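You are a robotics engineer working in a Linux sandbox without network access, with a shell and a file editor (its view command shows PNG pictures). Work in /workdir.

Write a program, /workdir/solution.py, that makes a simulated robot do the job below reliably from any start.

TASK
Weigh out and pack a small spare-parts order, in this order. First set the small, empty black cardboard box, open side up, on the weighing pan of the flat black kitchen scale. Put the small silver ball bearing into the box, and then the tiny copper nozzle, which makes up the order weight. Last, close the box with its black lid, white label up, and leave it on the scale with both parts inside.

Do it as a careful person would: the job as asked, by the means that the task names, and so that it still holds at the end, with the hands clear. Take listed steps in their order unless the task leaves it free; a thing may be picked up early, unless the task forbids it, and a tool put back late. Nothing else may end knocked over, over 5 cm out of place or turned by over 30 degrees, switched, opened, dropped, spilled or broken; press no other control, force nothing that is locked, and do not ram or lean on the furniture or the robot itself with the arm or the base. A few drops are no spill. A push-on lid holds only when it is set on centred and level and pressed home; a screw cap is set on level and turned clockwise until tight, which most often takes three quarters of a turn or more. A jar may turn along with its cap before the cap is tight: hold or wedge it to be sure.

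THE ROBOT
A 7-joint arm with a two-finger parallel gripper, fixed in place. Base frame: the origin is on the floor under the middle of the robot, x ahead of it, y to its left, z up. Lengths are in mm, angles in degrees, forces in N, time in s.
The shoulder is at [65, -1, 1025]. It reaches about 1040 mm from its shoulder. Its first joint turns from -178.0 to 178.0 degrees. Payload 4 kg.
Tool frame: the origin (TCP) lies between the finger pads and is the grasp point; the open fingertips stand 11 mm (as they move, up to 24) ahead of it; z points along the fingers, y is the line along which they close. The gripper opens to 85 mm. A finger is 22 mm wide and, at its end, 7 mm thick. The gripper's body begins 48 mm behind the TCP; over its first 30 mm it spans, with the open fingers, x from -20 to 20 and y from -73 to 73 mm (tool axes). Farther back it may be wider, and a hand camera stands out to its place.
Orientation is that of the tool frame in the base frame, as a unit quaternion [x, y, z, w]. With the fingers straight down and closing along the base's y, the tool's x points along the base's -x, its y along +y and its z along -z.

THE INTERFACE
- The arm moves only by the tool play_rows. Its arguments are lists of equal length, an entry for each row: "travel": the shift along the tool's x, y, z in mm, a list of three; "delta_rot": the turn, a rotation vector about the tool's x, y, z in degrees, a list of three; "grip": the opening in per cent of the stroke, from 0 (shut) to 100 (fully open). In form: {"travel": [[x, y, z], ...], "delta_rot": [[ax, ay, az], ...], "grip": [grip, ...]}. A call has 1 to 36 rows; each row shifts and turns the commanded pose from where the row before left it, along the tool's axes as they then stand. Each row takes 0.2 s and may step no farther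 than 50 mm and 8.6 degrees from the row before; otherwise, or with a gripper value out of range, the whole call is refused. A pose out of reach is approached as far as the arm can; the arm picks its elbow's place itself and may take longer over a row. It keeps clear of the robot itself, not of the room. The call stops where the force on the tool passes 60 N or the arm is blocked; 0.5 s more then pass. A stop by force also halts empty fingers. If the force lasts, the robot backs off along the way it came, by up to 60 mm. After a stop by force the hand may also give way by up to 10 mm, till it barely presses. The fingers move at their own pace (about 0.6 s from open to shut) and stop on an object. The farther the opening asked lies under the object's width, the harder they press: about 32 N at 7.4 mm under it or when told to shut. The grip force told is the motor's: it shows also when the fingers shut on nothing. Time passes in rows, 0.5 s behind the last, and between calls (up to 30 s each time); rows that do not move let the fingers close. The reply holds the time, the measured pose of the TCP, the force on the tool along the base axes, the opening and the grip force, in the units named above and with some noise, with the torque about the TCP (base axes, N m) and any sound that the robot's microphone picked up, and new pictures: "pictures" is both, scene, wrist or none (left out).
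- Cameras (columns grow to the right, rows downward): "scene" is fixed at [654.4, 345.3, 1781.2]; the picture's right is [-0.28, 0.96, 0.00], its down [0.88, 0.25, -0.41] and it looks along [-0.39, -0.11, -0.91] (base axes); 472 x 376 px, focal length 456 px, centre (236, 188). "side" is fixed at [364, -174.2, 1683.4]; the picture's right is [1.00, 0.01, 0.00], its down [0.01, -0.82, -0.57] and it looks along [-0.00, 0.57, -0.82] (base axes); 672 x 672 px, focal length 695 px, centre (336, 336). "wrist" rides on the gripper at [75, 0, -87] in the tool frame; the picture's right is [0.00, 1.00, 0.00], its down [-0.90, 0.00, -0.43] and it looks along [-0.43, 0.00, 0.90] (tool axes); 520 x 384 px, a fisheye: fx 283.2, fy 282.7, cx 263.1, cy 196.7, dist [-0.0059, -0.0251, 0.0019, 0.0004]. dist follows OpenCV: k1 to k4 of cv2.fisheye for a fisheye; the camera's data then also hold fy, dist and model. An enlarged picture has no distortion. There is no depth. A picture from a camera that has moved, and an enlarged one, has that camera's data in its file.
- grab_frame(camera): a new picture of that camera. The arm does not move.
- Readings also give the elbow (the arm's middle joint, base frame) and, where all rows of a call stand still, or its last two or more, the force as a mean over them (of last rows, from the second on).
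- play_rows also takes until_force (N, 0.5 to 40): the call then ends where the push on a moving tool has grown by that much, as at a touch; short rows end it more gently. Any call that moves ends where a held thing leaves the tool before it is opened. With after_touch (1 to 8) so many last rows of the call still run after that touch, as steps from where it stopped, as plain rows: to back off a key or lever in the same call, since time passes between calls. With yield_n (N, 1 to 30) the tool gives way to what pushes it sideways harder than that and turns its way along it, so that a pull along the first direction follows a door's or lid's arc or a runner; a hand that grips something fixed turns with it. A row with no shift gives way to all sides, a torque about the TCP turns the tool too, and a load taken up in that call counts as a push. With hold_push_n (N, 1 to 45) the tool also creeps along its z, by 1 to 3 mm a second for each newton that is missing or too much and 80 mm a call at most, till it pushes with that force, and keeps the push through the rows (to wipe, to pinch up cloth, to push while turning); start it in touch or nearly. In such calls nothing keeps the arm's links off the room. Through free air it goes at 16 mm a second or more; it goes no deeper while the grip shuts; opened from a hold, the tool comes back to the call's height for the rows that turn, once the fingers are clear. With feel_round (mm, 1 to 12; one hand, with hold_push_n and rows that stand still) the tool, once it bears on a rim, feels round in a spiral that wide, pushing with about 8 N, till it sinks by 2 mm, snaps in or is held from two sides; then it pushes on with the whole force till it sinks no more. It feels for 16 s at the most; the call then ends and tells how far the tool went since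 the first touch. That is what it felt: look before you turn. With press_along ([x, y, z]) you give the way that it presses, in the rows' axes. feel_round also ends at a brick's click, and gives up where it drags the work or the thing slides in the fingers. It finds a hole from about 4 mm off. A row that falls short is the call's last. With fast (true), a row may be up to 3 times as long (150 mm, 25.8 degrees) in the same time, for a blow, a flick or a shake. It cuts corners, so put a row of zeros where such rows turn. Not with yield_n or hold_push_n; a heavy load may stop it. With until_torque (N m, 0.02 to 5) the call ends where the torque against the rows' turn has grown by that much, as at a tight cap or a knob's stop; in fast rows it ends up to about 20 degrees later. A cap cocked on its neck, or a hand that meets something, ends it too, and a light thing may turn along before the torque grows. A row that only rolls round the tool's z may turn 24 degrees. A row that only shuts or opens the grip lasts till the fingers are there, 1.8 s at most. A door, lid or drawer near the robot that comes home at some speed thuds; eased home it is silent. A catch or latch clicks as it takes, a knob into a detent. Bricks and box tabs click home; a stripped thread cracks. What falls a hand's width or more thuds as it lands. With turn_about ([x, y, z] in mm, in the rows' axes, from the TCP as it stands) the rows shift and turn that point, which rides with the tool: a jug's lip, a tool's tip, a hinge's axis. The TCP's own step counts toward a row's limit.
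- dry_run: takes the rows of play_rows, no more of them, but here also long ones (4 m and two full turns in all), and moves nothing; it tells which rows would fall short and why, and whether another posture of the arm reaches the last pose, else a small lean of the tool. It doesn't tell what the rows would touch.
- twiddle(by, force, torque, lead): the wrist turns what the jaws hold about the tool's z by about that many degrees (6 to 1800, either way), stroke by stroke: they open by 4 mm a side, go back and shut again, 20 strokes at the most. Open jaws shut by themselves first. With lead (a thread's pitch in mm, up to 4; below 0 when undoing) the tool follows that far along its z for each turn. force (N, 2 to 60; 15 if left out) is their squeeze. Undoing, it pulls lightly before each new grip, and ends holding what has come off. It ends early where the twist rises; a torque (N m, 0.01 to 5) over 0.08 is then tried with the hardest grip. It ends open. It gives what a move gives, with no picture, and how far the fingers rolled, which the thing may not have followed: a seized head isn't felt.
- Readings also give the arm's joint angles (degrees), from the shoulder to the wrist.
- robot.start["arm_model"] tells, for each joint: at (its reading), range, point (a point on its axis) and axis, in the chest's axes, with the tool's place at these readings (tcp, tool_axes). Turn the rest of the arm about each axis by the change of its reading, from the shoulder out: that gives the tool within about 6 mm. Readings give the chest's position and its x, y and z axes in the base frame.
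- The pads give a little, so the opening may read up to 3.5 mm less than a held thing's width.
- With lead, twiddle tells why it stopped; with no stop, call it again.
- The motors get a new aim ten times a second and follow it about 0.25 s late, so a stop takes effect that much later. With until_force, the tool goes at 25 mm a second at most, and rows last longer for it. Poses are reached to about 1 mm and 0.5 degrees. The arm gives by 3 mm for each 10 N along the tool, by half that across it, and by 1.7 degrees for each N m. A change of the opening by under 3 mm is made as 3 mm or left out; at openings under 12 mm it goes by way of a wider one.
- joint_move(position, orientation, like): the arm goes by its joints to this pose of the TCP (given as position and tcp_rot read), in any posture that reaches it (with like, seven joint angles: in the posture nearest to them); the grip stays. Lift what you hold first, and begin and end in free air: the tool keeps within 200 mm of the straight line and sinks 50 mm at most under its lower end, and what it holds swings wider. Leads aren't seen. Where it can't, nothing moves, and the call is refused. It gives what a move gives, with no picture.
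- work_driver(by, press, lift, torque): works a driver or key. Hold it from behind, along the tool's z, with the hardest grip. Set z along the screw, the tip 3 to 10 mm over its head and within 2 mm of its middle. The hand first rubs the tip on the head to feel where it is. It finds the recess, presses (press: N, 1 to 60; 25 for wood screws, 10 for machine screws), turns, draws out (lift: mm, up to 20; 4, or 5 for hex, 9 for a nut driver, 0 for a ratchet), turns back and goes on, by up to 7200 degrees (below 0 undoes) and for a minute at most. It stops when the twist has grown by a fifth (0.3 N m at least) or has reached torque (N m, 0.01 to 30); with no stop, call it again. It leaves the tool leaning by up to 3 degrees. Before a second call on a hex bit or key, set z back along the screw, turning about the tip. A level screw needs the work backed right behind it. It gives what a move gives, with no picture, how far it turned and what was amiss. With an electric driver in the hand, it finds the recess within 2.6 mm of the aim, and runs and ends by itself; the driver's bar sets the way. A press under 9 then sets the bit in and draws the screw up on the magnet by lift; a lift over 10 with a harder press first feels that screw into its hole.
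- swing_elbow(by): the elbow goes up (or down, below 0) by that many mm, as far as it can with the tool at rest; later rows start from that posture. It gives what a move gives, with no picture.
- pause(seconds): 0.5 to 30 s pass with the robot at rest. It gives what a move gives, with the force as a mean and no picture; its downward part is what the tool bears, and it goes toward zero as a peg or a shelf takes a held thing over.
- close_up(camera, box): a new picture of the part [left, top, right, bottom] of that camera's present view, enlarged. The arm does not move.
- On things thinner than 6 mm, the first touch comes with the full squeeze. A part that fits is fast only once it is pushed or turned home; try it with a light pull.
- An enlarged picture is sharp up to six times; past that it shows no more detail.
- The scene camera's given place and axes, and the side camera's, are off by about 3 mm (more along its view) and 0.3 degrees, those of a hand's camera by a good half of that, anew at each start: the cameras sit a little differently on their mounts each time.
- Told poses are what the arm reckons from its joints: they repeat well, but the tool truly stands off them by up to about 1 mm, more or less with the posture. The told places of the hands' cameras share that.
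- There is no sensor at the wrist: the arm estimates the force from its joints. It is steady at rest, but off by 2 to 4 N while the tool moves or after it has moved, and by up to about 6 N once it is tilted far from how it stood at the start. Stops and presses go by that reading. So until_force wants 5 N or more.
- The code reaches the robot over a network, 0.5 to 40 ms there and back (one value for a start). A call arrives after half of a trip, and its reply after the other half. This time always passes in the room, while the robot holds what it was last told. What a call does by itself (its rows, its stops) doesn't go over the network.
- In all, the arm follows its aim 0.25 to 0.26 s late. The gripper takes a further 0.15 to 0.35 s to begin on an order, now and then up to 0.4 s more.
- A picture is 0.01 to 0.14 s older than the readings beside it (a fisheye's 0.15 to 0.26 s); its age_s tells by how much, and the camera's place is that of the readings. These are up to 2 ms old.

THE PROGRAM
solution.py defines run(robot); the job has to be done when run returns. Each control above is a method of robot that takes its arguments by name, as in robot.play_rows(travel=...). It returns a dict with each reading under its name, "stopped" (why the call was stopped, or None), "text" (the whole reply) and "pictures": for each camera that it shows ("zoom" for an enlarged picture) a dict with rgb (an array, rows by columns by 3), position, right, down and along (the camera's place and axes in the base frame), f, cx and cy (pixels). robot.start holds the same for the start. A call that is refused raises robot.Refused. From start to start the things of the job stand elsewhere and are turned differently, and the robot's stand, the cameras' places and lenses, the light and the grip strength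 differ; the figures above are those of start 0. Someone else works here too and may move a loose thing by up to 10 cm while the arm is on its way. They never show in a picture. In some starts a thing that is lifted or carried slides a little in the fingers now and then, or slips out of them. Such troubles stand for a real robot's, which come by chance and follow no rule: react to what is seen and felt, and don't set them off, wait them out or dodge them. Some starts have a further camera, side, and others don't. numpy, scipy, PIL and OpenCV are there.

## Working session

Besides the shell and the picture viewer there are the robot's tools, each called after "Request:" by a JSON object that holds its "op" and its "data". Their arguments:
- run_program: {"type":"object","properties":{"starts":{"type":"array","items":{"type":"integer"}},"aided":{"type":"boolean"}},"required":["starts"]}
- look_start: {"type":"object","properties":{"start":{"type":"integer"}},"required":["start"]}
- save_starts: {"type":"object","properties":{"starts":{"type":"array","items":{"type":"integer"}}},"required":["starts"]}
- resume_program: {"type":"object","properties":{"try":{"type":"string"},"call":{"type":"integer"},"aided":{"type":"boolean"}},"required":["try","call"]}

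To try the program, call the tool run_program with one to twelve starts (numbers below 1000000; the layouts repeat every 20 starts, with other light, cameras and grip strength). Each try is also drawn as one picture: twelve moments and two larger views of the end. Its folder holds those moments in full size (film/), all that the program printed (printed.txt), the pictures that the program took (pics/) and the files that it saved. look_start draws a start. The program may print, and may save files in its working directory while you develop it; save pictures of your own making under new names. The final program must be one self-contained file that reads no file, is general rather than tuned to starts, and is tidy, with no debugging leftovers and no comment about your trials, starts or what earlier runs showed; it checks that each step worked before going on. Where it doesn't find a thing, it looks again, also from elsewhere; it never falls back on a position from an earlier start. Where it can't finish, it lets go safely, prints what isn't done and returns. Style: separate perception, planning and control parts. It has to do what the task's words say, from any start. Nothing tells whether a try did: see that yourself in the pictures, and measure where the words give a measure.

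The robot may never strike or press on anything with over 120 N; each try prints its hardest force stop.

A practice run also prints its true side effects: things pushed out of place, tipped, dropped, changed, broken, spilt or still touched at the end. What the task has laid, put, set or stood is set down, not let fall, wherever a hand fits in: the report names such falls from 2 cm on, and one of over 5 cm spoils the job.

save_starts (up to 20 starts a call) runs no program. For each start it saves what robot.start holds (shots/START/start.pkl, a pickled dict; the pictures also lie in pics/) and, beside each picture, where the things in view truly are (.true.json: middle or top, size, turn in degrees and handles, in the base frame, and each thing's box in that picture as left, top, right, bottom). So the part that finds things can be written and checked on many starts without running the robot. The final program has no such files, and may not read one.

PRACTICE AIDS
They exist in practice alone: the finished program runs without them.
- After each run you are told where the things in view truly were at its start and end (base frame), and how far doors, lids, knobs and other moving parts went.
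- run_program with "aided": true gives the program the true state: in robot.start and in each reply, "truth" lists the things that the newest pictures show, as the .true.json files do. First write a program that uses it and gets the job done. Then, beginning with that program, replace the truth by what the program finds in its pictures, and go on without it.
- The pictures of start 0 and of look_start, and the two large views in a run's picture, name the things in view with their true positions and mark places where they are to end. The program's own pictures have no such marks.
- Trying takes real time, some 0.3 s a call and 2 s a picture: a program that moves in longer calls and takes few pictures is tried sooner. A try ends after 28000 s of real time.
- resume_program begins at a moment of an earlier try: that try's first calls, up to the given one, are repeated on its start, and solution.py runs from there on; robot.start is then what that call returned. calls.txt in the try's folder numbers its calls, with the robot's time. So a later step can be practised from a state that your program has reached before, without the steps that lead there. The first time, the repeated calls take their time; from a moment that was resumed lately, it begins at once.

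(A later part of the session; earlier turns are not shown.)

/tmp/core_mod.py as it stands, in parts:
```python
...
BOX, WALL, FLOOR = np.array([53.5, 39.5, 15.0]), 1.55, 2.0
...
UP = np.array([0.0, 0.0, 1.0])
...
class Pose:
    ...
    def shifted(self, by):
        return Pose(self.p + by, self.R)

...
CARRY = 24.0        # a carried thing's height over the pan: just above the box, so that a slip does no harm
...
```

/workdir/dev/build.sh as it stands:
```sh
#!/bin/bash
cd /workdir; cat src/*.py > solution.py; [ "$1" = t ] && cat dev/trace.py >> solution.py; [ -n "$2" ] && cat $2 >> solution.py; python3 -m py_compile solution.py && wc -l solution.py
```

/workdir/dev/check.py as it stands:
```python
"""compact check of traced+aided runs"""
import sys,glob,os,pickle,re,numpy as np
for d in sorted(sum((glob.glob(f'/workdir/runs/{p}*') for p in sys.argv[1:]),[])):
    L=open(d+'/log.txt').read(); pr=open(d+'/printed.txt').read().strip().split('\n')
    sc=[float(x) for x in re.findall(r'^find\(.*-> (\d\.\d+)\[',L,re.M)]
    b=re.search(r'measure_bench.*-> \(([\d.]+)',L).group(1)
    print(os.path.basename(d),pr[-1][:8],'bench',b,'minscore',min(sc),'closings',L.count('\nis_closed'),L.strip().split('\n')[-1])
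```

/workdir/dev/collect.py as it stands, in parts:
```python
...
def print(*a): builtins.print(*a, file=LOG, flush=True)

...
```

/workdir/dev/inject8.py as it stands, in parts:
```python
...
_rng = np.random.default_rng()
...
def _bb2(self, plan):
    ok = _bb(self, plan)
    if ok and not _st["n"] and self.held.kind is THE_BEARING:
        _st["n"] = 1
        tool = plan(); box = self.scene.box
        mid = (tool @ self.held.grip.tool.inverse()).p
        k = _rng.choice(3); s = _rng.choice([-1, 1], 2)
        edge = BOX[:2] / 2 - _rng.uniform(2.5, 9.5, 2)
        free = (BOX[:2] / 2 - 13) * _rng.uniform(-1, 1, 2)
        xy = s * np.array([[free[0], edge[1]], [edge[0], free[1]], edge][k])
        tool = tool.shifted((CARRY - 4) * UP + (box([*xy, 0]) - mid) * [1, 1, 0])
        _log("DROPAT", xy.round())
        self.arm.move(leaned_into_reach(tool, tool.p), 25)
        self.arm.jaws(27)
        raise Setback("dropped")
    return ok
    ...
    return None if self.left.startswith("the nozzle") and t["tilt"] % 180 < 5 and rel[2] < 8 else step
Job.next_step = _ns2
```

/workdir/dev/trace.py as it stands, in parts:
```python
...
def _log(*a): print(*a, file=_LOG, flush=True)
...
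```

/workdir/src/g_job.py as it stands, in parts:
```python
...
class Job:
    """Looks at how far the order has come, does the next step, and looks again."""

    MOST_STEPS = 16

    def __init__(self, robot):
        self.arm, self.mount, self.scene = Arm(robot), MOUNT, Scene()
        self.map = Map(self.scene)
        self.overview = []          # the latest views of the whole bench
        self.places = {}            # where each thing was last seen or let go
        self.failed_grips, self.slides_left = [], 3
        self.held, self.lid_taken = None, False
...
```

Request:
{"op": "run_program", "data": {"starts": [612,613,614,615,616,617,618,619,600,601,602,603], "aided": true}}

```text
start 612: the program ran to its end; ended at 227 s after 188 calls; force stops 0; side effects: none; picture: runs/038_start612/film.png
truly, at the start (base frame, mm): nozzle box middle [365.0, 367.0, 887.0], turned -94.0 degrees; kitchen scale pan top [444.0, 543.0, 898.0], turned -45.0 degrees; ball bearing middle [751.0, 255.0, 883.0], turned 48.0 degrees; copper nozzle middle [542.0, 156.0, 886.0], turned 94.0 degrees; nozzle box lid middle [532.0, 224.0, 886.0], turned 47.0 degrees; kitchen scale tare button middle [409.0, 431.0, 899.0], slid to -0.0 (shut 0.0, open 2.0); kitchen scale middle [431.0, 531.0, 889.0], turned -45.0 degrees
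truly, at the end (base frame, mm): nozzle box middle [446.0, 549.0, 905.0], turned -135.0 degrees; kitchen scale pan top [444.0, 543.0, 898.0], turned -45.0 degrees; ball bearing middle [444.0, 549.0, 903.0], turned 168.0 degrees; copper nozzle middle [457.0, 557.0, 906.0], turned 103.0 degrees; nozzle box lid middle [446.0, 549.0, 908.0], turned 45.0 degrees; kitchen scale middle [431.0, 531.0, 889.0], turned -45.0 degrees; kitchen scale tare button middle [409.0, 431.0, 899.0], slid to -0.0 (shut 0.0, open 2.0); frame corner screw middle [352.0, 737.0, 902.0], turned to 0.0 degrees (shut 0.0, open 1440.0); frame corner middle [389.0, 744.0, 889.0], turned -45.0 degrees; steel parts dish middle [721.0, 531.0, 901.0], turned -45.0 degrees; orange test cube middle [700.0, 679.0, 890.0], turned 5.0 degrees; white test cube middle [741.0, 656.0, 890.0], turned -20.0 degrees; blue test cube middle [759.0, 615.0, 890.0], turned -45.0 degrees; glass wash jar middle [261.0, 856.0, 925.0], turned -45.0 degrees; filament dryer dial middle [512.0, 908.0, 923.0], turned to 0.0 degrees (shut 0.0, open 180.0); spares case latch middle [803.0, 337.0, 965.0], slid to 0.0 (shut 0.0, open 26.0)
truly, parts that move: kitchen scale tare button slides from 0 (shut) to 2 (open) mm: -0 at the start, -0 to -0 on the way, -0 at the end; spares case latch slides from 0 (shut) to 26 (open) mm: 0 at the start, 0 to 0 on the way, 0 at the end; spares case lid turns from 0 (shut) to 96 (open) degrees: -0 at the start, -0 to -0 on the way, -0 at the end; frame corner screw turns from 0 (shut) to 1440 (open) degrees: 0 at the start, 0 to 0 on the way, 0 at the end; filament dryer dial turns from 0 (shut) to 180 (open) degrees: 0 at the start, 0 to 0 on the way, 0 at the end; printer door turns from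 0 (shut) to 100 (open) degrees: 57.1 at the start, 57.1 to 57.1 on the way, 57.1 at the end
Trying again: the thing slipped out of the fingers.
Trying again: the thing slipped out of the fingers.
Trying again: the thing slipped out of the fingers.
Done: the box stands closed on the scale with the bearing and the nozzle in it.

start 613: the program ran to its end; ended at 164 s after 124 calls; force stops 0; side effects: none; picture: runs/038_start613/film.png
truly, at the start (base frame, mm): nozzle box middle [579.0, 362.0, 887.0], turned -46.0 degrees; kitchen scale pan top [479.0, 508.0, 898.0], turned -45.0 degrees; ball bearing middle [687.0, 289.0, 883.0], turned -55.0 degrees; copper nozzle middle [489.0, 350.0, 886.0], turned -72.0 degrees; nozzle box lid middle [698.0, 195.0, 886.0], turned 123.0 degrees; kitchen scale tare button middle [445.0, 395.0, 899.0], slid to -0.0 (shut 0.0, open 2.0); kitchen scale middle [466.0, 495.0, 889.0], turned -45.0 degrees
truly, at the end (base frame, mm): nozzle box middle [477.0, 513.0, 905.0], turned 45.0 degrees; kitchen scale pan top [479.0, 508.0, 898.0], turned -45.0 degrees; ball bearing middle [477.0, 508.0, 903.0], turned 51.0 degrees; copper nozzle middle [484.0, 524.0, 906.0], turned -74.0 degrees; nozzle box lid middle [477.0, 514.0, 908.0], turned -135.0 degrees; kitchen scale middle [466.0, 495.0, 889.0], turned -45.0 degrees; kitchen scale tare button middle [445.0, 395.0, 899.0], slid to -0.0 (shut 0.0, open 2.0); frame corner screw middle [387.0, 702.0, 902.0], turned to 0.0 degrees (shut 0.0, open 1440.0); frame corner middle [425.0, 708.0, 889.0], turned -45.0 degrees; steel parts dish middle [756.0, 495.0, 901.0], turned -45.0 degrees; orange test cube middle [735.0, 644.0, 890.0], turned 5.0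 degrees; white test cube middle [776.0, 621.0, 890.0], turned -20.0 degrees; blue test cube middle [795.0, 580.0, 890.0], turned -45.0 degrees; glass wash jar middle [297.0, 820.0, 925.0], turned -45.0 degrees; filament dryer dial middle [547.0, 873.0, 923.0], turned to 0.0 degrees (shut 0.0, open 180.0); spares case latch middle [839.0, 301.0, 965.0], slid to 0.0 (shut 0.0, open 26.0)
truly, parts that move: kitchen scale tare button slides from 0 (shut) to 2 (open) mm: -0 at the start, -0 to -0 on the way, -0 at the end; spares case latch slides from 0 (shut) to 26 (open) mm: 0 at the start, 0 to 0 on the way, 0 at the end; spares case lid turns from 0 (shut) to 96 (open) degrees: -0 at the start, -0 to -0 on the way, -0 at the end; frame corner screw turns from 0 (shut) to 1440 (open) degrees: 0 at the start, 0 to 0 on the way, 0 at the end; filament dryer dial turns from 0 (shut) to 180 (open) degrees: 0 at the start, 0 to 0 on the way, 0 at the end
Done: the box stands closed on the scale with the bearing and the nozzle in it.

start 614: the program ran to its end; ended at 167 s after 126 calls; force stops 0; side effects: none; picture: runs/038_start614/film.png
truly, at the start (base frame, mm): nozzle box middle [548.0, 572.0, 887.0], turned 87.0 degrees; kitchen scale pan top [409.0, 508.0, 898.0], turned -45.0 degrees; ball bearing middle [527.0, 212.0, 883.0], turned 37.0 degrees; copper nozzle middle [496.0, 275.0, 886.0], turned 168.0 degrees; nozzle box lid middle [641.0, 42.0, 886.0], turned -68.0 degrees; kitchen scale tare button middle [374.0, 395.0, 899.0], slid to -0.0 (shut 0.0, open 2.0); kitchen scale middle [396.0, 495.0, 889.0], turned -45.0 degrees; frame corner screw middle [317.0, 702.0, 902.0], turned to 0.0 degrees (shut 0.0, open 1440.0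); frame corner middle [354.0, 708.0, 889.0], turned -45.0 degrees
truly, at the end (base frame, mm): nozzle box middle [407.0, 512.0, 905.0], turned 45.0 degrees; kitchen scale pan top [409.0, 508.0, 898.0], turned -45.0 degrees; ball bearing middle [408.0, 505.0, 903.0], turned 142.0 degrees; copper nozzle middle [416.0, 523.0, 906.0], turned 167.0 degrees; nozzle box lid middle [407.0, 512.0, 908.0], turned 45.0 degrees; kitchen scale middle [396.0, 495.0, 889.0], turned -45.0 degrees; kitchen scale tare button middle [374.0, 395.0, 899.0], slid to -0.0 (shut 0.0, open 2.0); frame corner screw middle [317.0, 702.0, 902.0], turned to 0.0 degrees (shut 0.0, open 1440.0); frame corner middle [354.0, 708.0, 889.0], turned -45.0 degrees; steel parts dish middle [686.0, 495.0, 901.0], turned -45.0 degrees; orange test cube middle [664.0, 644.0, 890.0], turned 5.0 degrees; white test cube middle [705.0, 621.0, 890.0], turned -20.0 degrees; blue test cube middle [724.0, 580.0, 890.0], turned -45.0 degrees; glass wash jar middle [226.0, 820.0, 925.0], turned -45.0 degrees; filament dryer dial middle [476.0, 873.0, 923.0], turned to 0.0 degrees (shut 0.0, open 180.0); spares case latch middle [768.0, 301.0, 965.0], slid to 0.0 (shut 0.0, open 26.0)
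truly, parts that move: kitchen scale tare button slides from 0 (shut) to 2 (open) mm: -0 at the start, -0 to -0 on the way, -0 at the end; frame corner screw turns from 0 (shut) to 1440 (open) degrees: 0 at the start, 0 to 0 on the way, 0 at the end; spares case latch slides from 0 (shut) to 26 (open) mm: 0 at the start, 0 to 0 on the way, 0 at the end; spares case lid turns from 0 (shut) to 96 (open) degrees: -0 at the start, -0 to -0 on the way, -0 at the end; filament dryer dial turns from 0 (shut) to 180 (open) degrees: 0 at the start, 0 to 0 on the way, 0 at the end; printer door turns from 0 (shut) to 100 (open) degrees: 57.1 at the start, 57.1 to 57.1 on the way, 57.1 at the end; printer menu dial turns from 0 (shut) to 240 (open) degrees: 0 at the start, 0 to 0 on the way, 0 at the end
Done: the box stands closed on the scale with the bearing and the nozzle in it.

start 615: the program ran to its end; ended at 162 s after 128 calls; force stops 0; side effects: none; picture: runs/038_start615/film.png
truly, at the start (base frame, mm): nozzle box middle [441.0, 320.0, 887.0], turned -54.0 degrees; kitchen scale pan top [409.0, 508.0, 898.0], turned -45.0 degrees; ball bearing middle [568.0, 437.0, 883.0], turned 65.0 degrees; copper nozzle middle [576.0, 298.0, 886.0], turned -69.0 degrees; nozzle box lid middle [558.0, 241.0, 886.0], turned 68.0 degrees; kitchen scale tare button middle [374.0, 395.0, 899.0], slid to -0.0 (shut 0.0, open 2.0); kitchen scale middle [396.0, 495.0, 889.0], turned -45.0 degrees; frame corner screw middle [317.0, 702.0, 902.0], turned to 0.0 degrees (shut 0.0, open 1440.0); frame corner middle [354.0, 708.0, 889.0], turned -45.0 degrees
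truly, at the end (base frame, mm): nozzle box middle [410.0, 514.0, 905.0], turned -135.0 degrees; kitchen scale pan top [409.0, 508.0, 898.0], turned -45.0 degrees; ball bearing middle [411.0, 509.0, 903.0], turned 142.0 degrees; copper nozzle middle [420.0, 527.0, 906.0], turned -71.0 degrees; nozzle box lid middle [410.0, 514.0, 908.0], turned 45.0 degrees; kitchen scale middle [396.0, 495.0, 889.0], turned -45.0 degrees; kitchen scale tare button middle [374.0, 395.0, 899.0], slid to -0.0 (shut 0.0, open 2.0); frame corner screw middle [317.0, 702.0, 902.0], turned to 0.0 degrees (shut 0.0, open 1440.0); frame corner middle [354.0, 708.0, 889.0], turned -45.0 degrees; steel parts dish middle [686.0, 495.0, 901.0], turned -45.0 degrees; orange test cube middle [664.0, 644.0, 890.0], turned 5.0 degrees; white test cube middle [705.0, 621.0, 890.0], turned -20.0 degrees; blue test cube middle [724.0, 580.0, 890.0], turned -45.0 degrees; glass wash jar middle [226.0, 820.0, 925.0], turned -45.0 degrees; filament dryer dial middle [476.0, 873.0, 923.0], turned to 0.0 degrees (shut 0.0, open 180.0); spares case latch middle [768.0, 301.0, 965.0], slid to 0.0 (shut 0.0, open 26.0)
truly, parts that move: kitchen scale tare button slides from 0 (shut) to 2 (open) mm: -0 at the start, -0 to -0 on the way, -0 at the end; frame corner screw turns from 0 (shut) to 1440 (open) degrees: 0 at the start, 0 to 0 on the way, 0 at the end; spares case latch slides from 0 (shut) to 26 (open) mm: 0 at the start, 0 to 0 on the way, 0 at the end; spares case lid turns from 0 (shut) to 96 (open) degrees: -0 at the start, -0 to -0 on the way, -0 at the end; filament dryer dial turns from 0 (shut) to 180 (open) degrees: 0 at the start, 0 to 0 on the way, 0 at the end
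Done: the box stands closed on the scale with the bearing and the nozzle in it.

start 616: the program ran to its end; ended at 161 s after 132 calls; force stops 0; side effects: none; picture: runs/038_start616/film.png
truly, at the start (base frame, mm): nozzle box middle [553.0, 392.0, 887.0], turned 161.0 degrees; kitchen scale pan top [373.0, 472.0, 898.0], turned -45.0 degrees; ball bearing middle [597.0, 340.0, 883.0], turned -130.0 degrees; nozzle box lid middle [264.0, 320.0, 886.0], turned 1.0 degrees; kitchen scale tare button middle [339.0, 360.0, 899.0], slid to -0.0 (shut 0.0, open 2.0); kitchen scale middle [360.0, 460.0, 889.0], turned -45.0 degrees; frame corner screw middle [281.0, 666.0, 902.0], turned to 0.0 degrees (shut 0.0, open 1440.0); frame corner middle [319.0, 673.0, 889.0], turned -45.0 degrees
truly, at the end (base frame, mm): nozzle box middle [372.0, 479.0, 905.0], turned -135.0 degrees; kitchen scale pan top [373.0, 473.0, 898.0], turned -45.0 degrees; ball bearing middle [373.0, 474.0, 903.0], turned -23.0 degrees; nozzle box lid middle [373.0, 480.0, 908.0], turned 45.0 degrees; kitchen scale middle [360.0, 460.0, 889.0], turned -45.0 degrees; kitchen scale tare button middle [339.0, 360.0, 899.0], slid to -0.0 (shut 0.0, open 2.0); frame corner screw middle [281.0, 666.0, 902.0], turned to 0.0 degrees (shut 0.0, open 1440.0); frame corner middle [319.0, 673.0, 889.0], turned -45.0 degrees; steel parts dish middle [650.0, 460.0, 901.0], turned -45.0 degrees; orange test cube middle [629.0, 608.0, 890.0], turned 5.0 degrees; white test cube middle [670.0, 586.0, 890.0], turned -20.0 degrees; blue test cube middle [689.0, 545.0, 890.0], turned -45.0 degrees; glass wash jar middle [191.0, 785.0, 925.0], turned -45.0 degrees; filament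 dryer dial middle [441.0, 837.0, 923.0], turned to 0.0 degrees (shut 0.0, open 180.0); spares case latch middle [733.0, 266.0, 965.0], slid to 0.0 (shut 0.0, open 26.0); filament dryer cord middle [613.0, 743.0, 891.0]
truly, parts that move: kitchen scale tare button slides from 0 (shut) to 2 (open) mm: -0 at the start, -0 to -0 on the way, -0 at the end; frame corner screw turns from 0 (shut) to 1440 (open) degrees: 0 at the start, 0 to 0 on the way, 0 at the end; spares case latch slides from 0 (shut) to 26 (open) mm: 0 at the start, 0 to 0 on the way, 0 at the end; spares case lid turns from 0 (shut) to 96 (open) degrees: -0 at the start, -0 to -0 on the way, -0 at the end; filament dryer dial turns from 0 (shut) to 180 (open) degrees: 0 at the start, 0 to 0 on the way, 0 at the end; printer door turns from 0 (shut) to 100 (open) degrees: 57.1 at the start, 57.1 to 57.1 on the way, 57.1 at the end
Done: the box stands closed on the scale with the bearing and the nozzle in it.

start 617: the program ran to its end; ended at 193 s after 153 calls; force stops 0; side effects: none; picture: runs/038_start617/film.png
truly, at the start (base frame, mm): nozzle box middle [533.0, 393.0, 887.0], turned -21.0 degrees; kitchen scale pan top [444.0, 543.0, 898.0], turned -45.0 degrees; ball bearing middle [467.0, 375.0, 883.0], turned 96.0 degrees; copper nozzle middle [623.0, 227.0, 886.0], turned -137.0 degrees; nozzle box lid middle [598.0, 180.0, 886.0], turned 40.0 degrees; kitchen scale tare button middle [409.0, 431.0, 899.0], slid to -0.0 (shut 0.0, open 2.0); kitchen scale middle [431.0, 530.0, 889.0], turned -45.0 degrees
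truly, at the end (base frame, mm): nozzle box middle [444.0, 549.0, 905.0], turned 45.0 degrees; kitchen scale pan top [444.0, 543.0, 898.0], turned -45.0 degrees; ball bearing middle [446.0, 543.0, 903.0], turned -180.0 degrees; copper nozzle middle [452.0, 559.0, 903.0], turned -56.0 degrees; nozzle box lid middle [444.0, 549.0, 908.0], turned 45.0 degrees; kitchen scale middle [431.0, 530.0, 889.0], turned -45.0 degrees; kitchen scale tare button middle [409.0, 431.0, 899.0], slid to -0.0 (shut 0.0, open 2.0); frame corner screw middle [352.0, 737.0, 902.0], turned to 0.0 degrees (shut 0.0, open 1440.0); frame corner middle [390.0, 743.0, 889.0], turned -45.0 degrees; steel parts dish middle [721.0, 530.0, 901.0], turned -45.0 degrees; orange test cube middle [700.0, 679.0, 890.0], turned 5.0 degrees; white test cube middle [741.0, 656.0, 890.0], turned -20.0 degrees; blue test cube middle [759.0, 615.0, 890.0], turned -45.0 degrees; glass wash jar middle [262.0, 856.0, 925.0], turned -45.0 degrees; filament dryer dial middle [512.0, 908.0, 923.0], turned to 0.0 degrees (shut 0.0, open 180.0); spares case latch middle [803.0, 336.0, 965.0], slid to 0.0 (shut 0.0, open 26.0)
truly, parts that move: kitchen scale tare button slides from 0 (shut) to 2 (open) mm: -0 at the start, -0 to -0 on the way, -0 at the end; spares case lid turns from 0 (shut) to 96 (open) degrees: -0 at the start, -0 to -0 on the way, -0 at the end; spares case latch slides from 0 (shut) to 26 (open) mm: 0 at the start, 0 to 0 on the way, 0 at the end; frame corner screw turns from 0 (shut) to 1440 (open) degrees: 0 at the start, 0 to 0 on the way, 0 at the end; filament dryer dial turns from 0 (shut) to 180 (open) degrees: 0 at the start, 0 to 0 on the way, 0 at the end
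Trying again: the thing slipped out of the fingers.
Done: the box stands closed on the scale with the bearing and the nozzle in it.

start 618: the program ran to its end; ended at 207 s after 169 calls; force stops 0; side effects: none; picture: runs/038_start618/film.png
truly, at the start (base frame, mm): nozzle box middle [569.0, 561.0, 887.0], turned -65.0 degrees; kitchen scale pan top [409.0, 508.0, 898.0], turned -45.0 degrees; ball bearing middle [644.0, 395.0, 883.0], turned 56.0 degrees; copper nozzle middle [595.0, 207.0, 886.0], turned 66.0 degrees; nozzle box lid middle [588.0, 120.0, 886.0], turned -46.0 degrees; kitchen scale tare button middle [374.0, 395.0, 899.0], slid to -0.0 (shut 0.0, open 2.0); kitchen scale middle [396.0, 495.0, 889.0], turned -45.0 degrees
truly, at the end (base frame, mm): nozzle box middle [408.0, 508.0, 905.0], turned 45.0 degrees; kitchen scale pan top [409.0, 508.0, 898.0], turned -45.0 degrees; ball bearing middle [410.0, 503.0, 903.0], turned -179.0 degrees; copper nozzle middle [418.0, 519.0, 903.0], turned 139.0 degrees; nozzle box lid middle [408.0, 509.0, 908.0], turned 45.0 degrees; kitchen scale middle [396.0, 495.0, 889.0], turned -45.0 degrees; kitchen scale tare button middle [374.0, 395.0, 899.0], slid to -0.0 (shut 0.0, open 2.0); frame corner screw middle [317.0, 701.0, 902.0], turned to 0.0 degrees (shut 0.0, open 1440.0); frame corner middle [354.0, 708.0, 889.0], turned -45.0 degrees; steel parts dish middle [686.0, 495.0, 901.0], turned -45.0 degrees; orange test cube middle [665.0, 643.0, 890.0], turned 5.0 degrees; white test cube middle [706.0, 621.0, 890.0], turned -20.0 degrees; blue test cube middle [724.0, 580.0, 890.0], turned -45.0 degrees; glass wash jar middle [226.0, 820.0, 925.0], turned -45.0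 degrees; spares case latch middle [768.0, 301.0, 965.0], slid to 0.0 (shut 0.0, open 26.0); filament dryer dial middle [477.0, 873.0, 923.0], turned to 0.0 degrees (shut 0.0, open 180.0)
truly, parts that move: kitchen scale tare button slides from 0 (shut) to 2 (open) mm: -0 at the start, -0 to -0 on the way, -0 at the end; spares case latch slides from 0 (shut) to 26 (open) mm: 0 at the start, 0 to 0 on the way, 0 at the end; spares case lid turns from 0 (shut) to 96 (open) degrees: -0 at the start, -0 to -0 on the way, -0 at the end; frame corner screw turns from 0 (shut) to 1440 (open) degrees: 0 at the start, 0 to 0 on the way, 0 at the end; filament dryer dial turns from 0 (shut) to 180 (open) degrees: 0 at the start, 0 to 0 on the way, 0 at the end
Trying again: the thing slipped out of the fingers.
Trying again: the thing slipped out of the fingers.
Done: the box stands closed on the scale with the bearing and the nozzle in it.

start 619: the program ran to its end; ended at 204 s after 166 calls; force stops 0; side effects: none; picture: runs/038_start619/film.png
truly, at the start (base frame, mm): nozzle box middle [599.0, 322.0, 887.0], turned 25.0 degrees; kitchen scale pan top [444.0, 473.0, 898.0], turned -45.0 degrees; ball bearing middle [661.0, 111.0, 883.0], turned 81.0 degrees; copper nozzle middle [577.0, 122.0, 886.0], turned -52.0 degrees; nozzle box lid middle [445.0, 189.0, 886.0], turned -38.0 degrees; kitchen scale tare button middle [409.0, 360.0, 899.0], slid to -0.0 (shut 0.0, open 2.0); kitchen scale middle [431.0, 460.0, 889.0], turned -45.0 degrees
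truly, at the end (base frame, mm): nozzle box middle [442.0, 476.0, 905.0], turned 45.0 degrees; kitchen scale pan top [444.0, 473.0, 898.0], turned -45.0 degrees; ball bearing middle [443.0, 472.0, 903.0], turned -179.0 degrees; copper nozzle middle [451.0, 487.0, 906.0], turned -17.0 degrees; nozzle box lid middle [443.0, 477.0, 908.0], turned 45.0 degrees; kitchen scale middle [431.0, 460.0, 889.0], turned -45.0 degrees; kitchen scale tare button middle [409.0, 360.0, 899.0], slid to -0.0 (shut 0.0, open 2.0); frame corner screw middle [352.0, 666.0, 902.0], turned to 0.0 degrees (shut 0.0, open 1440.0); frame corner middle [390.0, 673.0, 889.0], turned -45.0 degrees; steel parts dish middle [721.0, 460.0, 901.0], turned -45.0 degrees; orange test cube middle [700.0, 608.0, 890.0], turned 5.0 degrees; white test cube middle [741.0, 586.0, 890.0], turned -20.0 degrees; blue test cube middle [759.0, 545.0, 890.0], turned -45.0 degrees; glass wash jar middle [261.0, 785.0, 925.0], turned -45.0 degrees; filament dryer dial middle [512.0, 837.0, 923.0], turned to 0.0 degrees (shut 0.0, open 180.0); spares case latch middle [803.0, 266.0, 965.0], slid to 0.0 (shut 0.0, open 26.0)
truly, parts that move: kitchen scale tare button slides from 0 (shut) to 2 (open) mm: -0 at the start, -0 to -0 on the way, -0 at the end; spares case latch slides from 0 (shut) to 26 (open) mm: 0 at the start, 0 to 0 on the way, 0 at the end; spares case lid turns from 0 (shut) to 96 (open) degrees: -0 at the start, -0 to -0 on the way, -0 at the end; frame corner screw turns from 0 (shut) to 1440 (open) degrees: 0 at the start, 0 to 0 on the way, 0 at the end; filament dryer dial turns from 0 (shut) to 180 (open) degrees: 0 at the start, 0 to 0 on the way, 0 at the end
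Trying again: the thing slipped out of the fingers.
Trying again: the thing slipped out of the fingers.
Done: the box stands closed on the scale with the bearing and the nozzle in it.

start 600: the program ran to its end; ended at 217 s after 169 calls; force stops 0; side effects: none; picture: runs/038_start600/film.png
truly, at the start (base frame, mm): nozzle box middle [331.0, 342.0, 887.0], turned -33.0 degrees; kitchen scale pan top [409.0, 508.0, 898.0], turned -45.0 degrees; ball bearing middle [581.0, 100.0, 883.0], turned -64.0 degrees; copper nozzle middle [605.0, 151.0, 886.0], turned -85.0 degrees; nozzle box lid middle [536.0, 199.0, 886.0], turned 132.0 degrees; kitchen scale tare button middle [374.0, 395.0, 899.0], slid to -0.0 (shut 0.0, open 2.0); kitchen scale middle [396.0, 495.0, 889.0], turned -45.0 degrees
truly, at the end (base frame, mm): nozzle box middle [405.0, 512.0, 905.0], turned 45.0 degrees; kitchen scale pan top [409.0, 508.0, 898.0], turned -45.0 degrees; ball bearing middle [407.0, 507.0, 903.0], turned 98.0 degrees; copper nozzle middle [414.0, 524.0, 906.0], turned -54.0 degrees; nozzle box lid middle [405.0, 512.0, 908.0], turned -135.0 degrees; kitchen scale middle [396.0, 495.0, 889.0], turned -45.0 degrees; kitchen scale tare button middle [374.0, 395.0, 899.0], slid to -0.0 (shut 0.0, open 2.0); frame corner screw middle [317.0, 701.0, 902.0], turned to 0.0 degrees (shut 0.0, open 1440.0); frame corner middle [354.0, 708.0, 889.0], turned -45.0 degrees; steel parts dish middle [686.0, 495.0, 901.0], turned -45.0 degrees; orange test cube middle [665.0, 643.0, 890.0], turned 5.0 degrees; white test cube middle [706.0, 621.0, 890.0], turned -20.0 degrees; blue test cube middle [724.0, 580.0, 890.0], turned -45.0 degrees;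 glass wash jar middle [226.0, 820.0, 925.0], turned -45.0 degrees; filament dryer dial middle [477.0, 873.0, 923.0], turned to 0.0 degrees (shut 0.0, open 180.0); spares case latch middle [768.0, 301.0, 965.0], slid to 0.0 (shut 0.0, open 26.0)
truly, parts that move: kitchen scale tare button slides from 0 (shut) to 2 (open) mm: -0 at the start, -0 to -0 on the way, -0 at the end; spares case lid turns from 0 (shut) to 96 (open) degrees: -0 at the start, -0 to -0 on the way, -0 at the end; spares case latch slides from 0 (shut) to 26 (open) mm: 0 at the start, 0 to 0 on the way, 0 at the end; frame corner screw turns from 0 (shut) to 1440 (open) degrees: 0 at the start, 0 to 0 on the way, 0 at the end; filament dryer dial turns from 0 (shut) to 180 (open) degrees: 0 at the start, 0 to 0 on the way, 0 at the end; printer door turns from 0 (shut) to 100 (open) degrees: 57.1 at the start, 57.1 to 57.1 on the way, 57.1 at the end
Trying again: the box has moved.
Trying again: the thing slipped out of the fingers.
Done: the box stands closed on the scale with the bearing and the nozzle in it.

start 601: the program ran to its end; ended at 189 s after 153 calls; force stops 0; side effects: none; picture: runs/038_start601/film.png
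truly, at the start (base frame, mm): nozzle box middle [477.0, 169.0, 887.0], turned -19.0 degrees; kitchen scale pan top [444.0, 473.0, 898.0], turned -45.0 degrees; ball bearing middle [622.0, 144.0, 883.0], turned -8.0 degrees; copper nozzle middle [550.0, 231.0, 886.0], turned -136.0 degrees; nozzle box lid middle [369.0, 276.0, 886.0], turned 32.0 degrees
truly, at the end (base frame, mm): nozzle box middle [439.0, 476.0, 905.0], turned 45.0 degrees; kitchen scale pan top [444.0, 473.0, 898.0], turned -45.0 degrees; ball bearing middle [439.0, 470.0, 903.0], turned 126.0 degrees; copper nozzle middle [448.0, 485.0, 906.0], turned -136.0 degrees; nozzle box lid middle [440.0, 476.0, 908.0], turned 44.0 degrees; kitchen scale middle [431.0, 460.0, 889.0], turned -45.0 degrees; kitchen scale tare button middle [409.0, 360.0, 899.0], slid to -0.0 (shut 0.0, open 2.0); frame corner screw middle [352.0, 666.0, 902.0], turned to 0.0 degrees (shut 0.0, open 1440.0); frame corner middle [390.0, 673.0, 889.0], turned -45.0 degrees; steel parts dish middle [721.0, 460.0, 901.0], turned -45.0 degrees; orange test cube middle [700.0, 608.0, 890.0], turned 5.0 degrees; white test cube middle [741.0, 586.0, 890.0], turned -20.0 degrees; blue test cube middle [759.0, 545.0, 890.0], turned -45.0 degrees; glass wash jar middle [261.0, 785.0, 925.0], turned -45.0 degrees; filament dryer dial middle [512.0, 837.0, 923.0], turned to 0.0 degrees (shut 0.0, open 180.0); spares case latch middle [803.0, 266.0, 965.0], slid to 0.0 (shut 0.0, open 26.0)
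truly, parts that move: kitchen scale tare button slides from 0 (shut) to 2 (open) mm: -0 at the start, -0 to -0 on the way, -0 at the end; spares case latch slides from 0 (shut) to 26 (open) mm: 0 at the start, 0 to 0 on the way, 0 at the end; spares case lid turns from 0 (shut) to 96 (open) degrees: -0 at the start, -0 to -0 on the way, -0 at the end; frame corner screw turns from 0 (shut) to 1440 (open) degrees: 0 at the start, 0 to 0 on the way, 0 at the end; filament dryer dial turns from 0 (shut) to 180 (open) degrees: 0 at the start, 0 to 0 on the way, 0 at the end
Trying again: the thing slipped out of the fingers.
Done: the box stands closed on the scale with the bearing and the nozzle in it.

start 602: the program ran to its end; ended at 203 s after 160 calls; force stops 0; side effects: none; picture: runs/038_start602/film.png
truly, at the start (base frame, mm): nozzle box middle [543.0, 84.0, 887.0], turned -39.0 degrees; kitchen scale pan top [409.0, 437.0, 898.0], turned -45.0 degrees; ball bearing middle [604.0, 322.0, 883.0], turned 165.0 degrees; copper nozzle middle [245.0, 334.0, 886.0], turned -156.0 degrees; nozzle box lid middle [409.0, 164.0, 886.0], turned 74.0 degrees; kitchen scale tare button middle [374.0, 325.0, 899.0], slid to -0.0 (shut 0.0, open 2.0)
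truly, at the end (base frame, mm): nozzle box middle [405.0, 443.0, 905.0], turned 45.0 degrees; kitchen scale pan top [409.0, 437.0, 898.0], turned -45.0 degrees; ball bearing middle [408.0, 437.0, 903.0], turned -114.0 degrees; copper nozzle middle [413.0, 454.0, 906.0], turned 167.0 degrees; nozzle box lid middle [405.0, 443.0, 908.0], turned 45.0 degrees; kitchen scale middle [396.0, 424.0, 889.0], turned -45.0 degrees; kitchen scale tare button middle [374.0, 325.0, 899.0], slid to -0.0 (shut 0.0, open 2.0); frame corner screw middle [317.0, 631.0, 902.0], turned to 0.0 degrees (shut 0.0, open 1440.0); frame corner middle [354.0, 637.0, 889.0], turned -45.0 degrees; steel parts dish middle [686.0, 425.0, 901.0], turned -45.0 degrees; orange test cube middle [664.0, 573.0, 890.0], turned 5.0 degrees; white test cube middle [705.0, 550.0, 890.0], turned -20.0 degrees; blue test cube middle [724.0, 509.0, 890.0], turned -45.0 degrees; glass wash jar middle [226.0, 750.0, 925.0], turned -45.0 degrees; filament dryer dial middle [476.0, 802.0, 923.0], turned to 0.0 degrees (shut 0.0, open 180.0); spares case latch middle [768.0, 231.0, 965.0], slid to 0.0 (shut 0.0, open 26.0)
truly, parts that move: kitchen scale tare button slides from 0 (shut) to 2 (open) mm: -0 at the start, -0 to -0 on the way, -0 at the end; spares case latch slides from 0 (shut) to 26 (open) mm: 0 at the start, 0 to 0 on the way, 0 at the end; spares case lid turns from 0 (shut) to 96 (open) degrees: -0 at the start, -0 to -0 on the way, -0 at the end; frame corner screw turns from 0 (shut) to 1440 (open) degrees: 0 at the start, 0 to 0 on the way, 0 at the end; filament dryer dial turns from 0 (shut) to 180 (open) degrees: 0 at the start, 0 to 0 on the way, 0 at the end
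Trying again: the thing slipped out of the fingers.
Trying again: the bearing has moved.
Done: the box stands closed on the scale with the bearing and the nozzle in it.

start 603: the program ran to its end; ended at 159 s after 125 calls; force stops 0; side effects: none; picture: runs/038_start603/film.png
truly, at the start (base frame, mm): nozzle box middle [486.0, 372.0, 887.0], turned 155.0 degrees; kitchen scale pan top [444.0, 543.0, 898.0], turned -45.0 degrees; ball bearing middle [515.0, 310.0, 883.0], turned -47.0 degrees; copper nozzle middle [559.0, 501.0, 886.0], turned -29.0 degrees; nozzle box lid middle [617.0, 256.0, 886.0], turned 81.0 degrees
truly, at the end (base frame, mm): nozzle box middle [440.0, 545.0, 905.0], turned -136.0 degrees; kitchen scale pan top [444.0, 543.0, 898.0], turned -45.0 degrees; ball bearing middle [442.0, 540.0, 903.0], turned 54.0 degrees; copper nozzle middle [448.0, 555.0, 906.0], turned -75.0 degrees; nozzle box lid middle [441.0, 546.0, 908.0], turned 44.0 degrees; kitchen scale middle [431.0, 530.0, 889.0], turned -45.0 degrees; kitchen scale tare button middle [409.0, 431.0, 899.0], slid to -0.0 (shut 0.0, open 2.0); frame corner screw middle [352.0, 737.0, 902.0], turned to 0.0 degrees (shut 0.0, open 1440.0); frame corner middle [390.0, 743.0, 889.0], turned -45.0 degrees; steel parts dish middle [721.0, 530.0, 901.0], turned -45.0 degrees; orange test cube middle [700.0, 679.0, 890.0], turned 5.0 degrees; white test cube middle [741.0, 656.0, 890.0], turned -20.0 degrees; blue test cube middle [759.0, 615.0, 890.0], turned -45.0 degrees; glass wash jar middle [262.0, 856.0, 925.0], turned -45.0 degrees; filament dryer dial middle [512.0, 908.0, 923.0], turned to 0.0 degrees (shut 0.0, open 180.0); spares case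 latch middle [803.0, 336.0, 965.0], slid to 0.0 (shut 0.0, open 26.0)
truly, parts that move: spares case latch slides from 0 (shut) to 26 (open) mm: 0 at the start, 0 to 0 on the way, 0 at the end; spares case lid turns from 0 (shut) to 96 (open) degrees: -0 at the start, -0 to -0 on the way, -0 at the end; kitchen scale tare button slides from 0 (shut) to 2 (open) mm: -0 at the start, -0 to -0 on the way, -0 at the end; frame corner screw turns from 0 (shut) to 1440 (open) degrees: 0 at the start, 0 to 0 on the way, 0 at the end; filament dryer dial turns from 0 (shut) to 180 (open) degrees: 0 at the start, 0 to 0 on the way, 0 at the end
Done: the box stands closed on the scale with the bearing and the nozzle in it.
```

```bash
cd /workdir && python3 dev/check.py 038 | cut -c1-110; for d in runs/038_*; do awk -v n=$(basename $d) '/^pick\(/{k=$2} /left the tool/{print n, k, $3,$4,$5,$6,$9}' $d/log.txt; done; cat > dev/lint.py <<'E'
import ast,sys,re,collections
src=open('/workdir/solution.py').read(); t=ast.parse(src)
defs=set()
for n in ast.walk(t):
    if isinstance(n,(ast.FunctionDef,ast.ClassDef)): defs.add(n.name)
for n in t.body:
    if isinstance(n,ast.Assign):
        for x in ast.walk(n):
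            if isinstance(x,ast.Name) and isinstance(x.ctx,ast.Store): defs.add(x.id)
    if isinstance(n,(ast.Import,ast.ImportFrom)):
        for a in n.names: defs.add(a.asname or a.name)
w=collections.Counter(re.findall(r'\w+',src))
print('unused',[d for d in defs if w[d]<2 and not d.startswith('__')])
for f in ast.walk(t):
    if isinstance(f,ast.FunctionDef):
        st={x.id for x in ast.walk(f) if isinstance(x,ast.Name) and isinstance(x.ctx,ast.Store)}|{a.arg for a in f.args.args}
        ld={x.id for x in ast.walk(f) if isinstance(x,ast.Name) and isinstance(x.ctx,ast.Load)}
        u=st-ld-{'_','self'}
        if u: print(f.name,u)
print('long',[i for i,l in enumerate(src.split('\n'),1) if len(l)>120])
print('words',re.findall(r'(?i)\b(start ?\d+|trial|debug|truth|aided|todo|earlier run|open\()',src))
E
dev/build.sh; python3 dev/lint.py
```

```text
038_start600 Done: th bench 879.31 minscore 0.85 closings 2 PEAK_MB 226 CPU 45
038_start601 Done: th bench 880.12 minscore 0.84 closings 2 PEAK_MB 214 CPU 37
038_start602 Done: th bench 877.56 minscore 0.83 closings 2 PEAK_MB 226 CPU 46
038_start603 Done: th bench 878.21 minscore 0.77 closings 2 PEAK_MB 207 CPU 32
038_start612 Done: th bench 877.63 minscore 0.76 closings 3 PEAK_MB 228 CPU 42
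038_start613 Done: th bench 878.27 minscore 0.76 closings 2 PEAK_MB 207 CPU 30
038_start614 Done: th bench 876.39 minscore 0.81 closings 2 PEAK_MB 207 CPU 31
038_start615 Done: th bench 877.61 minscore 0.85 closings 2 PEAK_MB 208 CPU 28
038_start616 Done: th bench 878.73 minscore 0.93 closings 2 PEAK_MB 207 CPU 28
038_start617 Done: th bench 877.93 minscore 0.87 closings 2 PEAK_MB 212 CPU 34
038_start618 Done: th bench 879.37 minscore 0.91 closings 2 PEAK_MB 219 CPU 38
038_start619 Done: th bench 877.31 minscore 0.85 closings 2 PEAK_MB 221 CPU 35
038_start600 bearing) n17 [558.6 304.1 948.6 w14.8/0.0
038_start601 bearing) n16 [551.9 310.9 947.9 w14.8/0.0
038_start602 box n14 [475.2 310.1 935.1 w34.8/0.1
038_start612 lid n10 [478.9 435.4 947.9 w40.0/0.0
038_start612 lid n4 [519.1 403.2 946.6 w41.2/0.0
038_start612 lid n3 [398.8 497.7 946.4 w40.4/0.0
038_start617 nozzle) n5 [575.3 322.1 949.3 w1.5/0.0
038_start618 bearing) n13 [519.5 409.4 948.3 w14.7/0.0
038_start618 nozzle) n5 [531.3 292.4 949.4 w2.4/0.1
038_start619 bearing) n8 [548.0 255.1 947.3 w14.4/0.0
038_start619 bearing) n4 [557.8 243.3 947.3 w11.2/0.0
1417 solution.py
unused []
spot_rim {'bench'}
spot_lid {'bench'}
spot_bearing {'bench'}
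long []
words []
```

```bash
cd /workdir && sed -n '/^plan_grip(lid/,$p' runs/038_start612/log.txt | grep -v "^find\|^confirm\|^locate\|^contents\|^standing\|^find_scale\|^next_step\|^let_go" | cut -c1-150 | sed 's/j3=.*j4=[0-9.]*//' | grep -B5 -A1 "left the tool\|is_closed" | head -60
```

```text
   #109 play_ n1 [532.5 224.5 904.4 y47.3 t0.3] w43.9/15.0 F[0.3, -1.0, 0.0]  t142.8  
pick( lid ([446.0 543.3 921.3 y45.0 t0.0],[446.0 543.3 921.3 y-135.0 t0.0])) -> None 0.4s TRUE [532.0, 224.0, 886.0] y47.0 t0 foot880.0
   #110 play_ n4 [532.0 224.2 947.5 y47.3 t0.3] w43.9/15.5 F[-0.2, -0.4, 0.2]  t144.1  
plan_detour([532.5 223.9 921.5] [400.  497.4 921.3]  arr(551, 551)) -> [587.3 351.8 921.4] 0.0s
   #111 play_ n6 [586.4 352.4 947.3 y47.3 t0.3] w43.9/14.9 F[-0.2, 0.4, 0.0]  t146.0  
   #112 play_ n10 [478.9 435.4 947.9 y46.3 t0.5] w40.0/0.0 F[-0.8, 0.6, 0.4]  t147.4 stopped in row 6: the held thing left the tool; th
bring_to_box( plan) RAISED Setback the thing slipped out of the fingers TRUE [446.0, 544.0, 905.0] y-135.0 t0 foot898.0
--
   #128 play_ n3 [519.7 403.2 923.4 y46.7 t0.1] w57.2/0.1 F[-1.0, 0.1, -0.5]  t162.5  
   #129 play_ n5 [519.4 403.4 902.9 y46.7 t0.3] w57.2/0.0 F[0.2, 0.2, 0.2]  t164.0  
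   #131 play_ n2 [519.8 403.3 903.4 y46.7 t0.1] w57.2/0.0 F[0.1, 0.2, 0.1]  t165.0  
   #132 play_ n1 [519.9 403.1 902.5 y46.7 t0.5] w44.5/11.9 F[1.0, 0.3, 1.0]  t166.1  
pick( lid ([445.9 543.5 921.4 y45.1 t0.0],[445.9 543.5 921.4 y-134.9 t0.0])) -> None 1.0s TRUE [520.0, 404.0, 887.0] y47.0 t0 foot880.0
   #133 play_ n4 [519.1 403.2 946.6 y46.7 t0.3] w41.2/0.0 F[0.8, 0.1, -1.2]  t167.3 stopped in row 4: the held thing left the tool; th 
bring_to_box( plan) RAISED Setback the thing slipped out of the fingers TRUE [446.0, 544.0, 905.0] y-135.0 t0 foot898.0
--
   #153 play_ n1 [519.9 403.6 903.7 y46.5 t0.0] w44.5/12.4 F[-1.4, -1.6, -0.1]  t186.1  
pick( lid ([445.9 543.3 921.0 y45.1 t0.0],[445.9 543.3 921.0 y-134.9 t0.0])) -> None 0.5s TRUE [520.0, 404.0, 887.0] y47.0 t0 foot880.0
   #154 play_ n4 [520.1 403.6 946.2 y46.5 t0.5] w44.5/13.4 F[-0.9, -0.3, -0.3]  t187.9  
plan_detour([520.4 403.  921.1] [400.  497.2 921. ]  arr(551, 551)) -> [445.4 480.8 921. ] 0.0s
   #155 play_ n5 [444.3 480.9 946.4 y46.5 t0.1] w43.9/13.8 F[-1.0, 0.0, -1.6]  t189.6  
   #156 play_ n3 [398.8 497.7 946.4 y45.0 t0.2] w40.4/0.0 F[0.8, 0.5, 0.3]  t190.7 stopped in row 3: the held thing left the tool; th 
bring_to_box( plan) RAISED Setback the thing slipped out of the fingers TRUE [446.0, 544.0, 905.0] y-135.0 t0 foot898.0
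   #157 play_ n1 [398.8 497.7 946.4 y45.0 t0.2] w51.2/0.0 F[0.9, 0.7, 0.3]  t191.8  
   #158 play_ n4 [398.9 497.6 988.2 y45.0 t0.2] w51.2/0.1 F[-1.3, -0.4, -1.0]  t193.1  
   #159 play_ n6 [428.4 518.6 956.2 y54.4 t25.4] w85.2/0.1 F[-2.2, 1.2, 0.5]  t194.8  
lid_on_box() -> [426.1 506.4 900.8 y-140.9 t48.9] 1.1s TRUE [403.0, 496.0, 904.0] y44.0 t0 foot898.0
is_closed([426.1 506.4 900.8 y-140.9 t48.9] [445.9 543.3 897.0 y45.1 t0.0]) -> False 0.0s
   #161 play_ n4 [408.1 481.9 1027.8 y54.4 t25.4] w85.2/0.0 F[-0.2, 0.0, 0.4]  t197.3  
--
measure_lid() -> [445.7 539.4 928.7 y44.5 t12.9] 0.0s TRUE [446.0, 538.0, 936.0] y45.0 t13 foot922.0
   #179 play_ n2 [446.6 534.1 949.9 y44.6 t13.2] w43.9/13.7 F[-0.7, 0.0, -0.2]  t212.0  
   #180 play_ n18 [445.6 548.7 931.7 y45.3 t0.2] w43.9/13.6 F[-1.2, 0.1, -0.3]  t216.2  
   #181 play_ n19 [446.1 548.8 925.8 y45.3 t0.3] w44.9/16.7 F[-1.2, -0.9, 1.0]  t220.1 stopped in row 17: the force on the tool changed
measure_lid() -> [446.1 548.7 901.0 y45.1 t0.0] 0.0s TRUE [446.0, 549.0, 908.0] y45.0 t0 foot902.0
is_closed([446.1 548.7 901.0 y45.1 t0.0] [445.8 543.1 897.0 y45.2 t0.0]) -> True 0.0s
   #183 play_ n2 [446.1 548.8 925.9 y45.4 t0.3] w44.9/16.8 F[-1.2, -0.6, 0.4]  t221.2  
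   #184 play_ n1 [446.1 548.8 925.7 y45.4 t0.3] w57.2/0.0 F[-1.3, -0.6, -0.3]  t222.1  
   #185 play_ n4 [446.0 548.8 968.3 y45.4 t0.3] w57.2/0.1 F[-0.6, -1.6, -0.1]  t223.4  
   #186 play_ n6 [427.7 518.5 956.1 y54.4 t25.7] w85.2/0.1 F[-0.9, 1.1, 0.6]  t225.3  
lid_on_box() -> [446.3 549.0 901.4 y45.1 t0.2] 0.1s TRUE [446.0, 549.0, 908.0] y45.0 t0 foot902.0
is_closed([446.3 549.0 901.4 y45.1 t0.2] [445.8 543.1 897.0 y45.2 t0.0]) -> True 0.0s
   #188 play_ n5 [428.2 517.9 1105.1 y54.4 t25.6] w85.2/0.1 F[-0.4, 0.6, -0.2]  t227.0  
```

```bash
cd /workdir && sed -i 's/MOST_STEPS = 16/MOST_STEPS = 20/' src/g_job.py && python3 - <<'E'
s=open('dev/inject8.py').read()
a=s.index("        k = _rng.choice(3)"); b=s.index("        _log(\"DROPAT\"")
s=s[:a]+'''        if _rng.random() < 0.5:
            s = _rng.choice([-1, 1], 2); edge = BOX[:2] / 2 + _rng.uniform(2.5, 8, 2)
            free = (BOX[:2] / 2 - 8) * _rng.uniform(-1, 1, 2)
            xy = s * np.array([[free[0], edge[1]], [edge[0], free[1]]][_rng.choice(2)]); at = box([*xy, 0])
        else:
            xy = np.array([_rng.uniform(-40, 70), -84 - _rng.uniform(2, 8)]); at = self.scene.scale([*xy, 0])
        tool = tool.shifted((CARRY - 4) * UP + (at - mid) * [1, 1, 0])
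'''+s[b:]
s=s.replace("Job.next_step = _ns2","Job.next_step = _ns2\nJob.MOST_STEPS = 10")
open('dev/inject9.py','w').write(s)
E
dev/build.sh t dev/inject9.py
```

```text
1533 solution.py
```

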